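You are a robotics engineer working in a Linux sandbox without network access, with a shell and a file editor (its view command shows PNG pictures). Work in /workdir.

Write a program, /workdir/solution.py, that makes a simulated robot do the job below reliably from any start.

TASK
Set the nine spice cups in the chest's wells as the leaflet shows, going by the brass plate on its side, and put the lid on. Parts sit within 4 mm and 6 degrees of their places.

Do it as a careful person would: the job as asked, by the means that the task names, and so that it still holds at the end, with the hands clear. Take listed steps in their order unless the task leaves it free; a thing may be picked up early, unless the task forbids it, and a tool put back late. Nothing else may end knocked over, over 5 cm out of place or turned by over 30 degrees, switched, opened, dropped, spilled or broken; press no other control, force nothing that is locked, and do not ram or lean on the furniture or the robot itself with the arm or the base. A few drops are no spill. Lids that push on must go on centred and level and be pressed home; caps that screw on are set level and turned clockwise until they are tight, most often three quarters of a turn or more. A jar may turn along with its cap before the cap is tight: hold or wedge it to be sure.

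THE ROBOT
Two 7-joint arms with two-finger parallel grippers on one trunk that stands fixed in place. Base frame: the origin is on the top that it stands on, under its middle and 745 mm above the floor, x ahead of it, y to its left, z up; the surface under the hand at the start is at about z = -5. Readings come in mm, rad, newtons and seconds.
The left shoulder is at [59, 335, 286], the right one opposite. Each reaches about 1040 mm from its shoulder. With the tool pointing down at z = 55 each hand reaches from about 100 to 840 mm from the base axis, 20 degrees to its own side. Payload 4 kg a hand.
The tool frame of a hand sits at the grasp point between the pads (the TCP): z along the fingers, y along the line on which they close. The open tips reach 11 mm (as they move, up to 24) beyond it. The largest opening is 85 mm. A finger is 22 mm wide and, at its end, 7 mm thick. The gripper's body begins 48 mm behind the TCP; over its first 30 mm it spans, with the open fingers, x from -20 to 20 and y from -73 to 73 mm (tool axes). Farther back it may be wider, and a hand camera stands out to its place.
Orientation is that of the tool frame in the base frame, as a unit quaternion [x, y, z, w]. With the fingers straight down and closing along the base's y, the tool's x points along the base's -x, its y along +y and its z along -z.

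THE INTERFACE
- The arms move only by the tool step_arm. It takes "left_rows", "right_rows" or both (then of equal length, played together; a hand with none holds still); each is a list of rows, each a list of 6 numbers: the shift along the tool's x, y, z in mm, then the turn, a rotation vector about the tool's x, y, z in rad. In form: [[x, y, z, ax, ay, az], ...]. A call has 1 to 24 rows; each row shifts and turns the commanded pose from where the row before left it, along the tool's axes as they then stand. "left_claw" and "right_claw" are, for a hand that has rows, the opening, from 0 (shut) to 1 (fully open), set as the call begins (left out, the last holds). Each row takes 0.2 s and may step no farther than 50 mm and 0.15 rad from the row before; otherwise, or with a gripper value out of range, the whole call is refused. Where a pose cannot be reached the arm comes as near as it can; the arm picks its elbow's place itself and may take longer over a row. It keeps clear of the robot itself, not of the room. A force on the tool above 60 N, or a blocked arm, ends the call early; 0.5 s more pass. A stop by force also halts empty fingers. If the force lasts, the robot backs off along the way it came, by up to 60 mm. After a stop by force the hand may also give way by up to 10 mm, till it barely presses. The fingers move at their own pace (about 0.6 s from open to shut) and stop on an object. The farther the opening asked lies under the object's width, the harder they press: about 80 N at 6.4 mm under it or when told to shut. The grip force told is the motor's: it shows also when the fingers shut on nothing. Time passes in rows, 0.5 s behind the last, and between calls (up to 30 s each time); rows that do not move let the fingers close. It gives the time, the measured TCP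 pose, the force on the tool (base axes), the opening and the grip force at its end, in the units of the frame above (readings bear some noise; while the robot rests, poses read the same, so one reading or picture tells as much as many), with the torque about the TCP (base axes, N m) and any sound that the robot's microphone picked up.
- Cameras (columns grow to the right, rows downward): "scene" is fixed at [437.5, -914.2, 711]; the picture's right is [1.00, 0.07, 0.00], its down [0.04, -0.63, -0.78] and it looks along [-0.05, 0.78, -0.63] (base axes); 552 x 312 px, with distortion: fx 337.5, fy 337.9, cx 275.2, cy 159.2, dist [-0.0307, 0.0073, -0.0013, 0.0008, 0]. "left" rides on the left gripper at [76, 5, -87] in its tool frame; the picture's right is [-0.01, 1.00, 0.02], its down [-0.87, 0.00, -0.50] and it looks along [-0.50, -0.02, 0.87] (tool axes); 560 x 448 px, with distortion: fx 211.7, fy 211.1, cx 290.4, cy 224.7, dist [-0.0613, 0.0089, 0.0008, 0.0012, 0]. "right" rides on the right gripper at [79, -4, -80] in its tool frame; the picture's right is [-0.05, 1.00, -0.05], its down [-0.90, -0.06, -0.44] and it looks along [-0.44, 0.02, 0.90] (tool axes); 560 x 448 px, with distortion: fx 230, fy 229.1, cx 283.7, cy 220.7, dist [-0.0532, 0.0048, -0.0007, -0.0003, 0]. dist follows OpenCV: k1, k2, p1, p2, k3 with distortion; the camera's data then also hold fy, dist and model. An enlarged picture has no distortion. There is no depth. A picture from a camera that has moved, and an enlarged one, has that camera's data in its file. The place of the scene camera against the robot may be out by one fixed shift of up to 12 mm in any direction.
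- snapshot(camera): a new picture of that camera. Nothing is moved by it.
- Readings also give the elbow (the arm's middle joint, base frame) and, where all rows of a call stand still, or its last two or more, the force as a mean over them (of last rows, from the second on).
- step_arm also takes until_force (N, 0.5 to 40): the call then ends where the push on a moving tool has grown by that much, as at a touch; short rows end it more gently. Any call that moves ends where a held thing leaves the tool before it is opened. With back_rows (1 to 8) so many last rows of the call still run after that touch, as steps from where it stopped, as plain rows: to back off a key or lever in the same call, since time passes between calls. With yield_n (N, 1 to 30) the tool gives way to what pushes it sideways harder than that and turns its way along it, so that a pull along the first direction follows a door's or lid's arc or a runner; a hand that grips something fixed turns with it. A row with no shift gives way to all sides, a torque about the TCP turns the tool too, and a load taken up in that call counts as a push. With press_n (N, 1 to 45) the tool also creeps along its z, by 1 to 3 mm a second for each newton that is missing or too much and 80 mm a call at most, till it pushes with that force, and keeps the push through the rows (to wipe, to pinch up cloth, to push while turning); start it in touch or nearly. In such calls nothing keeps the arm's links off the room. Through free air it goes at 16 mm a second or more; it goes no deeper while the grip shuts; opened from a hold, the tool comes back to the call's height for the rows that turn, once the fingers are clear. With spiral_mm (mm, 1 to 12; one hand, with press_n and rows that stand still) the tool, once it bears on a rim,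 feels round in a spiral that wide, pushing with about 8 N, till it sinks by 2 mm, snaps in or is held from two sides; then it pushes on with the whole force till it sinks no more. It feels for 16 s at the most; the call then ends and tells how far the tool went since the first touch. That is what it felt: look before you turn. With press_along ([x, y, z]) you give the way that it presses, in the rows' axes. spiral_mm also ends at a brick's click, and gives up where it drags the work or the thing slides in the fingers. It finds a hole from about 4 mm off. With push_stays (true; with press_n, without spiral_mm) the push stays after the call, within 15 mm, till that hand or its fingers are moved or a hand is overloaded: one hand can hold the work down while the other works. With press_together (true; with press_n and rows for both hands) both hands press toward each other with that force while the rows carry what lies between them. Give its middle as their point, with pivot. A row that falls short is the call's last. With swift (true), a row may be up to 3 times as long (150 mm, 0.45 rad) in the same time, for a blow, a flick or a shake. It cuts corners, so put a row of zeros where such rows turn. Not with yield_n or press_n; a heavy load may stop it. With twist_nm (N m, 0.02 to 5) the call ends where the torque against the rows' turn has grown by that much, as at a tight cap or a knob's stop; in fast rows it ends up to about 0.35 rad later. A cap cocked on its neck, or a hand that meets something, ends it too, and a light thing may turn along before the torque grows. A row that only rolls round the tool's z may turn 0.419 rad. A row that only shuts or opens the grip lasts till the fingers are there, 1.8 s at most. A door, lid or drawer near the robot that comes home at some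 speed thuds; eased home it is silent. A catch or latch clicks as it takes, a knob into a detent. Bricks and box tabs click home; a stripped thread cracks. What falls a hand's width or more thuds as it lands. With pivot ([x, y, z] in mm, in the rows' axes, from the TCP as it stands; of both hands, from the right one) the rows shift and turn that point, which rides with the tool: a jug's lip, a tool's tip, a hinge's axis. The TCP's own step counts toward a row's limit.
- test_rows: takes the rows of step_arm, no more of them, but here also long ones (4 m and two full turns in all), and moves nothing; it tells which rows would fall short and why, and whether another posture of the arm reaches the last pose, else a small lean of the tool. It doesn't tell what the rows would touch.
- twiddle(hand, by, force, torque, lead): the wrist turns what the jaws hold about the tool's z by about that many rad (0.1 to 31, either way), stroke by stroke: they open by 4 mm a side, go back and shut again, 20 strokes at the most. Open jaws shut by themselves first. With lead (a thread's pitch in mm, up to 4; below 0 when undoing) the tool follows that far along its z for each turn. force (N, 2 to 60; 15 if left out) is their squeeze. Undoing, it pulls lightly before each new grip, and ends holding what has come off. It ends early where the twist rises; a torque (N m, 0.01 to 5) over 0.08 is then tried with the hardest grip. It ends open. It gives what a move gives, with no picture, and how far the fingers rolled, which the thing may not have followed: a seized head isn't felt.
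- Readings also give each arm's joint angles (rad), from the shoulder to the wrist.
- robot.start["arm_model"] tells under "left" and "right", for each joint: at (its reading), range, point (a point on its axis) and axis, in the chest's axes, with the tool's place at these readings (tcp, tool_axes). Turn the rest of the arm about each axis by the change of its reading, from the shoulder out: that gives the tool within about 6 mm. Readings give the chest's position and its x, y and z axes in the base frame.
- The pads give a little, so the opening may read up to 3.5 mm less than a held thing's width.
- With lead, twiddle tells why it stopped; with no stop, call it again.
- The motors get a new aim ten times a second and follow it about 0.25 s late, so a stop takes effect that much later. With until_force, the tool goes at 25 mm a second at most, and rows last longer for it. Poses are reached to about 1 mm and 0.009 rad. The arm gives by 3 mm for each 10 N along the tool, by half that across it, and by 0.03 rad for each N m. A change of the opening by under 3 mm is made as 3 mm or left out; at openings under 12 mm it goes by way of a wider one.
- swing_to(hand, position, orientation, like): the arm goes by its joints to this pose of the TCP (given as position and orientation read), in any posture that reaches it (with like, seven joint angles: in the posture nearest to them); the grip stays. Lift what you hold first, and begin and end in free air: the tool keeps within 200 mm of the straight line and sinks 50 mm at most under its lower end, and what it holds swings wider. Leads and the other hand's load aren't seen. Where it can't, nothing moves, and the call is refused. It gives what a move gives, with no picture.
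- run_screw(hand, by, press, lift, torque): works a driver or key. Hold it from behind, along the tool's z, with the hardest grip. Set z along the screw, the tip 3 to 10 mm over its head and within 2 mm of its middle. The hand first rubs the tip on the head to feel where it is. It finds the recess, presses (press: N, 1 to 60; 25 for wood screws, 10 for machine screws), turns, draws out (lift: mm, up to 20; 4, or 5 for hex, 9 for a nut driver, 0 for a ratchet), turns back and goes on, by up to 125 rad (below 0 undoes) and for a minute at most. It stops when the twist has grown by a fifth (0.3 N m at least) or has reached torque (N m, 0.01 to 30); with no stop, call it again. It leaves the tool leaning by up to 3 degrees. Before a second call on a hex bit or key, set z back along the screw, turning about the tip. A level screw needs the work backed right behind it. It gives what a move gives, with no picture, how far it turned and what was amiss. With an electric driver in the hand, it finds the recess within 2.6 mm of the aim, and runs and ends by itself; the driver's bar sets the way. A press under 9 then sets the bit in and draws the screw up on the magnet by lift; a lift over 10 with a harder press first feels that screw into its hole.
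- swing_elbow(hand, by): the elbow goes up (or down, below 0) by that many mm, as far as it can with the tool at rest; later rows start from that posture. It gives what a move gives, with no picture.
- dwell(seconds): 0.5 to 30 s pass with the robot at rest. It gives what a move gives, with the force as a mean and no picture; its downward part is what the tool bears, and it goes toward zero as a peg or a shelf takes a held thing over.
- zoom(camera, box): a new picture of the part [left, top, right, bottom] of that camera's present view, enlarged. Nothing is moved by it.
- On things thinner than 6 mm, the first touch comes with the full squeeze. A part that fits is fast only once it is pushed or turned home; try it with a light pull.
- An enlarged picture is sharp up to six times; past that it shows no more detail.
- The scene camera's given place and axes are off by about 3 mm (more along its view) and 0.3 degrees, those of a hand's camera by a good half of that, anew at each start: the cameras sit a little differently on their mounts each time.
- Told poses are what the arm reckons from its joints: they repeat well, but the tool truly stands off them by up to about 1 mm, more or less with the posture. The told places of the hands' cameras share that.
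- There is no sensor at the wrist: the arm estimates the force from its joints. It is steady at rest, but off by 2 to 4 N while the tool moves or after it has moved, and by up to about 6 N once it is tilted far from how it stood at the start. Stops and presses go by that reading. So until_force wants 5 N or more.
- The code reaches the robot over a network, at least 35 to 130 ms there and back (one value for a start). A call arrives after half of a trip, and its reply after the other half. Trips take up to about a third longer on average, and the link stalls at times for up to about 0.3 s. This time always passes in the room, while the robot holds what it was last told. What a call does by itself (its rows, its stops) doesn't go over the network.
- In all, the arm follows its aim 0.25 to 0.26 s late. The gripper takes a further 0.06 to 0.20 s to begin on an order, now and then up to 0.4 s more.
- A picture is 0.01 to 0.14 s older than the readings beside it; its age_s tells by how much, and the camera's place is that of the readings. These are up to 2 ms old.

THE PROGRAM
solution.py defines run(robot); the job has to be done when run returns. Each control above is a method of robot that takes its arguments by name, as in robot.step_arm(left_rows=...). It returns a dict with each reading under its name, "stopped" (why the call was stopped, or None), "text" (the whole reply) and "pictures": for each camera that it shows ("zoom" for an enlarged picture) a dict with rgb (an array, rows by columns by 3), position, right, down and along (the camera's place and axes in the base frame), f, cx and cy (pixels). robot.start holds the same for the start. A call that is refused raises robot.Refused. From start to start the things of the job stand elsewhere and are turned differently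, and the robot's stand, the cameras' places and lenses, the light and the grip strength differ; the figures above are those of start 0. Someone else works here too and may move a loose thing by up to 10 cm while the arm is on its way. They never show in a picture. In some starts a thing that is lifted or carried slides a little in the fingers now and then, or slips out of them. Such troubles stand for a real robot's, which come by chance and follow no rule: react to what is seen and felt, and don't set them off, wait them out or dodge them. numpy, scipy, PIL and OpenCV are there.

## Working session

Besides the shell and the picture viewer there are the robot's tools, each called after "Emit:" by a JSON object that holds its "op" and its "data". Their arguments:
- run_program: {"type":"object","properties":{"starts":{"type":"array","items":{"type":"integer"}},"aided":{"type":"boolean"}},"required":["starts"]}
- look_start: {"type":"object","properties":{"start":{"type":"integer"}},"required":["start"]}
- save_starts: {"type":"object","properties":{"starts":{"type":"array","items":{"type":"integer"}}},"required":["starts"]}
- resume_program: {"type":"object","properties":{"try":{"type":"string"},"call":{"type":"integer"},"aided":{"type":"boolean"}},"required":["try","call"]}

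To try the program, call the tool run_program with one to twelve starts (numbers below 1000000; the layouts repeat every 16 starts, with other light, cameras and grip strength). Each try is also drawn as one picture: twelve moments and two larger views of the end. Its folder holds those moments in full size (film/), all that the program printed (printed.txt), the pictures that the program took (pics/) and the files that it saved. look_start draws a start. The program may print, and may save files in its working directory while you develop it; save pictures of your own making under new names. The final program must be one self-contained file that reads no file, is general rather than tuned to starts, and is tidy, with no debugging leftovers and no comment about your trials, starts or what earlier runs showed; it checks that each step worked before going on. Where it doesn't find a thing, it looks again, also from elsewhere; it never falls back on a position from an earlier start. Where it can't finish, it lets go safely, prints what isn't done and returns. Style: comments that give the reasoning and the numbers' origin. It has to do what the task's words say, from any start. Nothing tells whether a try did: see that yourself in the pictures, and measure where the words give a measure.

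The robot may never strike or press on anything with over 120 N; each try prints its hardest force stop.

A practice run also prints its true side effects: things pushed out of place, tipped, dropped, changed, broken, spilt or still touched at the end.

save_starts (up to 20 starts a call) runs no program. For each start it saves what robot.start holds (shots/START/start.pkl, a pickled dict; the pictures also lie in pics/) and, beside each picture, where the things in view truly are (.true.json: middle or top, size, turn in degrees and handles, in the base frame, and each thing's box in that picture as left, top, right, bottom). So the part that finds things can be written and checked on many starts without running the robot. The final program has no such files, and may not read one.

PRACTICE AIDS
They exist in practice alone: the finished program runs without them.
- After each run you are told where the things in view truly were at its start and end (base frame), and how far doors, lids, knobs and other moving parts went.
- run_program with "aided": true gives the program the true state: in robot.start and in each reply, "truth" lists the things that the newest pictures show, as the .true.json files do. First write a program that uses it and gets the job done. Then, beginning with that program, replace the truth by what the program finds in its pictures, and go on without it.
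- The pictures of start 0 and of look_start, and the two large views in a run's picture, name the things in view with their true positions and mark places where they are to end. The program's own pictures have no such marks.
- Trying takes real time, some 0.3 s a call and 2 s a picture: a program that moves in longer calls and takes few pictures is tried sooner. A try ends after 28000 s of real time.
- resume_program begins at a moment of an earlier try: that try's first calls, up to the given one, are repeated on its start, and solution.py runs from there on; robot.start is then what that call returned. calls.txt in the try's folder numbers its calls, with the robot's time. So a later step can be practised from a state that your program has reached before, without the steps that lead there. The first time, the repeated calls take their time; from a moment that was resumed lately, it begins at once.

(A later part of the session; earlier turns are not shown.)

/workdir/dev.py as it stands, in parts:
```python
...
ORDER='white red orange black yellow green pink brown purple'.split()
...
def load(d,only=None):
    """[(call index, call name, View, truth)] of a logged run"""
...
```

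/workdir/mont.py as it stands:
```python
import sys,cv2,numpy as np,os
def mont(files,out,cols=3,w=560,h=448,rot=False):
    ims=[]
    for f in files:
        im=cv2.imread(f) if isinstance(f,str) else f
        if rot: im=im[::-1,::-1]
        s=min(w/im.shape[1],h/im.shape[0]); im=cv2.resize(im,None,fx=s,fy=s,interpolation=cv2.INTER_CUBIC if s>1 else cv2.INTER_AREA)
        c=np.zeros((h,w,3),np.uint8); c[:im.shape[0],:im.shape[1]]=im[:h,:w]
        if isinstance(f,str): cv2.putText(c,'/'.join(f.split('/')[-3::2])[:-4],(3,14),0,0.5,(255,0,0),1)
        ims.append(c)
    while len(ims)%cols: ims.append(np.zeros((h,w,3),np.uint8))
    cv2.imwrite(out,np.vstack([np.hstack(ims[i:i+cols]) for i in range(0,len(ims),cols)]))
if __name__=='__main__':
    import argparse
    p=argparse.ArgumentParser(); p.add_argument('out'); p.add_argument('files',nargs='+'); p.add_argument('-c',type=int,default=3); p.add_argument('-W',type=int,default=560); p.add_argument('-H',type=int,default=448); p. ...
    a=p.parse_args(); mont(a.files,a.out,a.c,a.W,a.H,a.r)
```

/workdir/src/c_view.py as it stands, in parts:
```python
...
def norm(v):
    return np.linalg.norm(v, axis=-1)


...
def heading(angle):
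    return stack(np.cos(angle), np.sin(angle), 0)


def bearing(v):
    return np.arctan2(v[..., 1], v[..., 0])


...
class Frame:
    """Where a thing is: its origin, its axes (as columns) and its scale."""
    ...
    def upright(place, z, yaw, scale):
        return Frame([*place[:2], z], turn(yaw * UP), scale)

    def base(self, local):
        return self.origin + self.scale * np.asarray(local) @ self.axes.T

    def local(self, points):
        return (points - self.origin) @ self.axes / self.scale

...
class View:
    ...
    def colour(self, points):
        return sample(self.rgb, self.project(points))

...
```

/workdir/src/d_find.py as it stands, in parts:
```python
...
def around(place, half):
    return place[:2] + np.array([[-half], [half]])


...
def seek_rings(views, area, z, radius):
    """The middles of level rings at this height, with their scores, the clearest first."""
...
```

View /workdir/tmp/a.png

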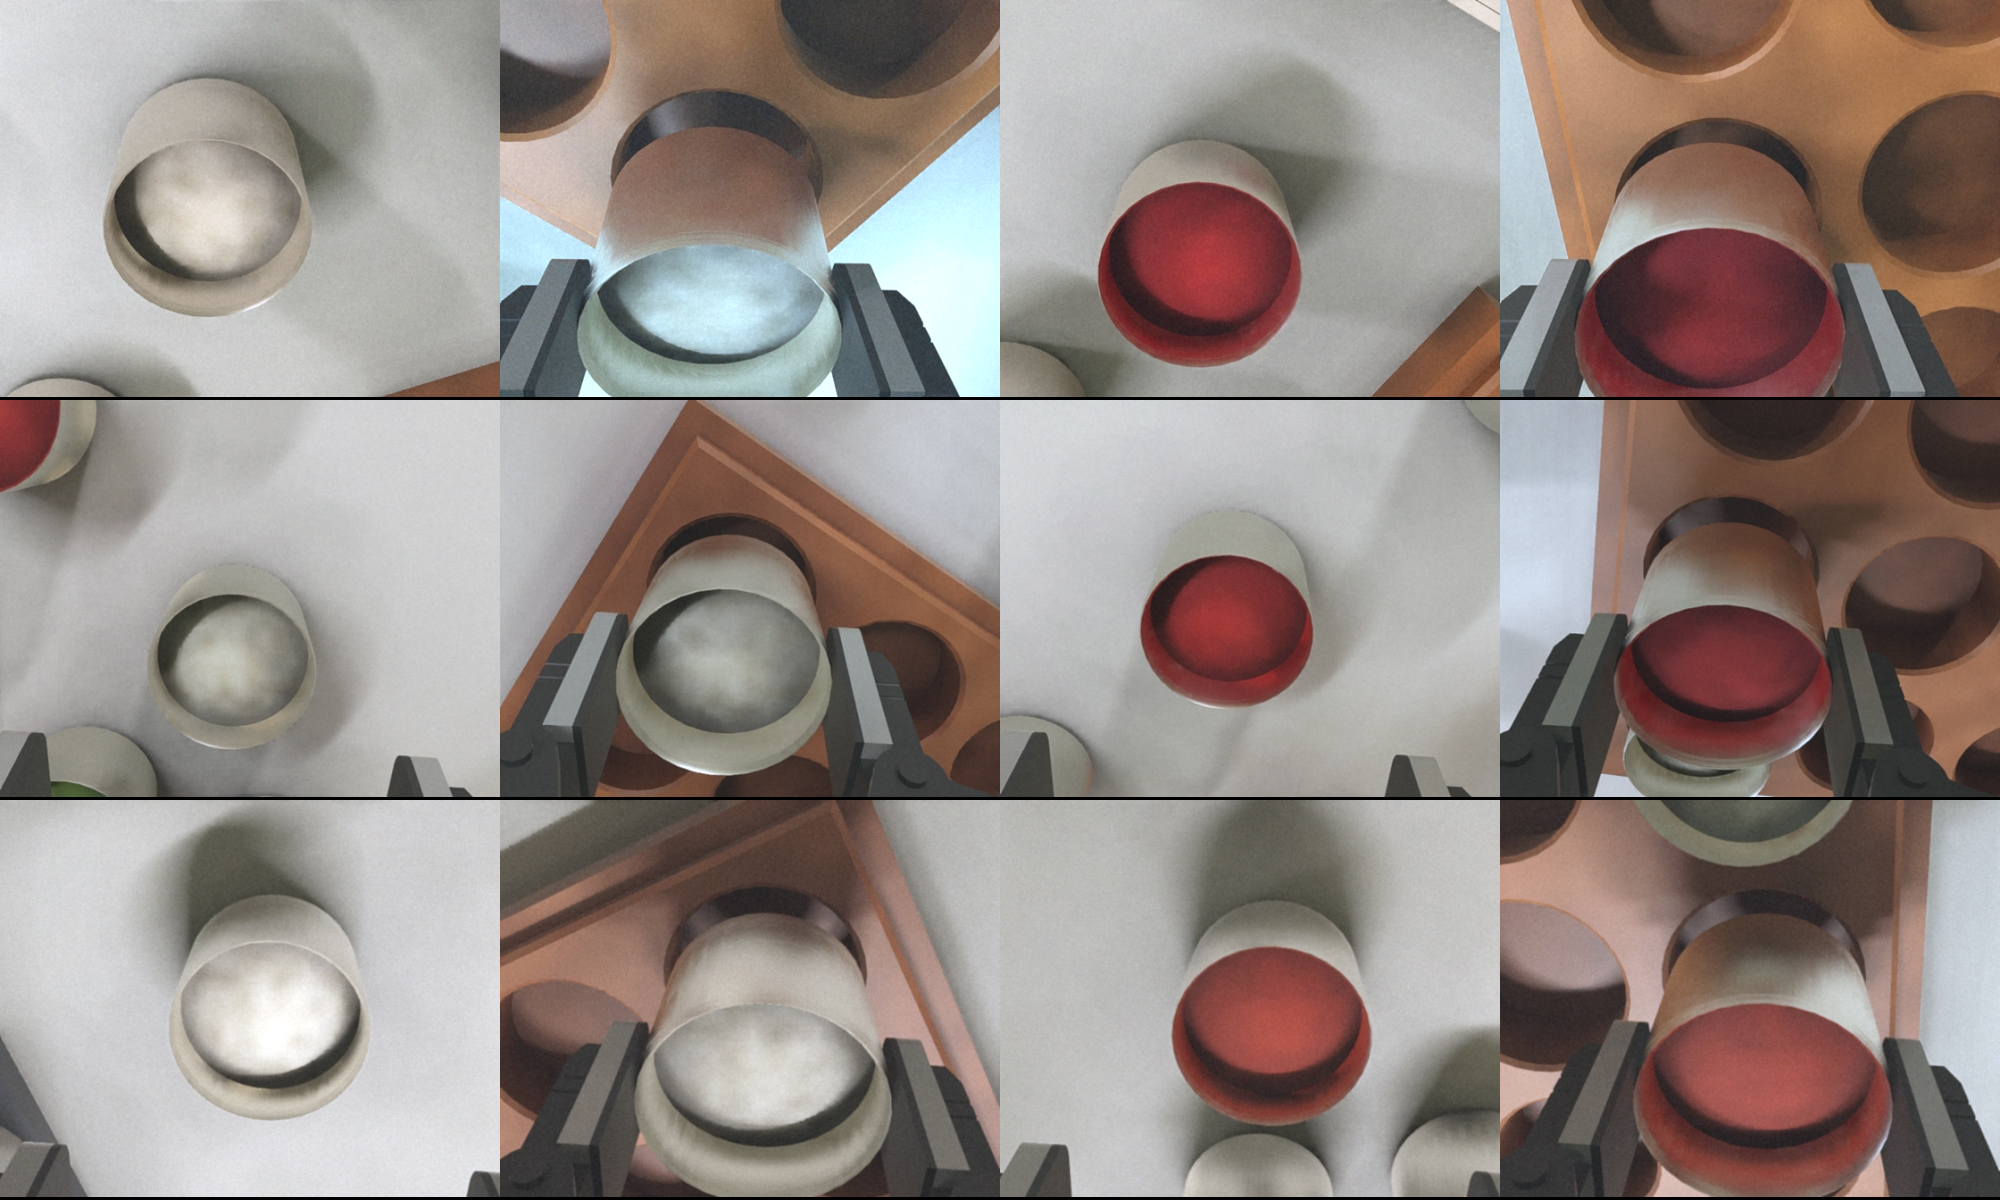

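```bash
cd /workdir && cat > tmp/t.py <<'E'
from dev import *
# radial / height profile of cup edges: measure the fill level
for d in ('runs/005_start9','runs/005_start3','runs/005_start7'):
    ims=[]
    for i,n,v,T in load(d):
        if n!='zoom' or v.force>3: continue
        name=min(ORDER,key=lambda k:norm(np.array(T[k]['centre'][:2])-v.tool.origin[:2])); c=T[name]; sc=T['chest']['size'][0]/217.5
        g=Frame.upright(c['centre'],c['foot_top_z'][0],0,sc)
        r,s=seek_rings([v],around(g.origin,70),g.origin[2]+42*sc,24.5*sc)
        if not len(r): continue
        f,sh=fit([v],cup_outline,Frame.upright(r[0],g.origin[2],0,sc),[3,3,3,0,0,0,0],(2,1))
        e=f.local(v.camera.origin); a=bearing(e)+np.pi+np.linspace(-.9,.9,41); z=np.arange(20,45,.25)
        prof=v.colour(f.base(24.5*heading(a)[None]+z[:,None,None]*UP)); g=norm(np.diff(prof,axis=0)).mean(1); k=np.argmax(g[:70])
        print(name,round(s[0],2),round(sh,2),'fill',z[k],round(g[k],1),end=' | ')
    print()
E
python3 - < tmp/t.py; sed -n '/^def run/,$p' src/stick.py | head -40
```

```text
white 0.56 0.59 fill 33.75 6.9 | red 0.92 0.94 fill 26.0 7.6 | orange 0.92 0.84 fill 26.0 7.6 | black 0.95 0.88 fill 26.0 2.7 | yellow 0.93 0.79 fill 25.75 28.3 | green 0.94 0.91 fill 26.0 3.5 | pink 0.86 0.71 fill 26.0 15.6 | brown 0.94 0.91 fill 26.0 7.5 | purple 0.94 0.84 fill 26.25 1.7 | 
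white 0.7 0.88 fill 26.0 13.1 | red 0.95 0.94 fill 26.25 9.4 | orange 0.95 0.86 fill 26.0 8.5 | black 0.94 0.91 fill 26.25 3.5 | yellow 0.93 0.83 fill 26.0 13.0 | green 0.93 0.91 fill 26.25 6.2 | pink 0.85 0.94 fill 26.25 13.1 | brown 0.96 0.89 fill 26.0 1.9 | purple 0.95 0.94 fill 26.0 3.0 | 
white 0.67 0.69 fill 26.0 19.3 | red 0.94 0.91 fill 26.0 4.1 | orange 0.94 0.95 fill 26.0 14.8 | black 0.95 0.9 fill 26.25 2.0 | black 0.95 0.91 fill 31.25 2.1 | yellow 0.93 0.78 fill 26.0 9.0 | green 0.9 0.94 fill 26.0 7.3 | pink 0.85 0.78 fill 26.0 9.6 | brown 0.94 0.94 fill 26.25 2.4 | purple 0.95 0.95 fill 26.0 2.7 | 
def run(robot):
    J=Job(robot)
    for h,arm in J.arms.items():
        arm.go(np.r_[arm.aim[:2],420,0,0])
    for h in sorted(HANDS,key=lambda h: abs(J.arms[h].aim[1])):
        arm=J.arms[h]; sg=1 if h=='left' else -1
        j7=arm.read('joint angles')[6]; roll=-sg*np.sign(j7)*2.2
        g=np.r_[380,sg*280,430,0,0.]; g[3]=arm.azimuth(g)+np.pi+roll
        arm.swing(g)

    rng=np.random.default_rng(int(robot.start['pictures']['left']['f']*10))
    Ch=J.T('wooden'); sc=Ch['size'][0]/216; z0=Ch['foot_top_z'][0]; r=25*sc
    arm=J.arms['left']
    def iso(n):
        c=np.array(J.T(n)['centre']); d=np.linalg.norm(c[:2]-arm.shoulder[:2])
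        return min(np.linalg.norm(c-J.T(m)['centre']) for m in ORDER if m!=n)*(300<d<600)
    name=max(ORDER,key=iso); home=np.array(J.T(name)['centre']); up=np.array([0,0,1.,0,0]); out=[]
    for k in range(110):
        c=np.array(J.T(name)['centre']); depth=rng.uniform(10,19); sq=rng.choice([1.5,2.5,4,6]); press=rng.choice([0,1]); dx=rng.choice([0,0,3]); yaw=arm.azimuth(c)+np.pi+rng.uniform(-.3,.3)
        P=grip_pose(c+dx*np.array([np.cos(yaw),np.sin(yaw),0]),z0+42*sc-depth,yaw,0)
        arm.go(P+30*up,claw=2*r+16); arm.cmd=arm.frame(); arm.go(P,pace=20)
        arm.step([[0]*6],claw=2*r-sq); g=(float(arm.read('finger_gap')),float(arm.read('finger_force'))); ph=J.T(name)['yaw']-np.degrees(yaw)
        Q=P.copy(); Q[:2]+=(home-c)[:2]
        try:
            arm.go(P+5*up,Q+5*up,Q+0.5*up)
            if press: arm.go(Q-4*up,pace=5,until_force=7)
        except Lost: arm.go(P+30*up,claw=2*r+16); continue
        c1=np.array(J.T(name)['centre'])
        arm.step([[0]*6],claw=2*r+10)
        d=np.linalg.norm(np.array(J.T(name)['centre'])-c1)
        out.append((depth,sq,press,dx,g[0]-2*r,g[1],ph,d))
        if d>2.5:
            arm.go(Q+4*up); z=J.T(name)['centre'][2]-c1[2]; arm.go(Q)
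            note('STUCK',np.round(out[-1],1),z)
        arm.go(Q+30*up,pace=15)
        if J.T(name)['tilt']>10 or J.T(name)['centre'][2]>home[2]+5: note('hang',J.T(name)); robot.dwell(seconds=5)
        if J.T(name)['tilt']>10 or J.T(name)['centre'][2]>home[2]+5: break
    np.save('trials.npy',np.array(out))
```

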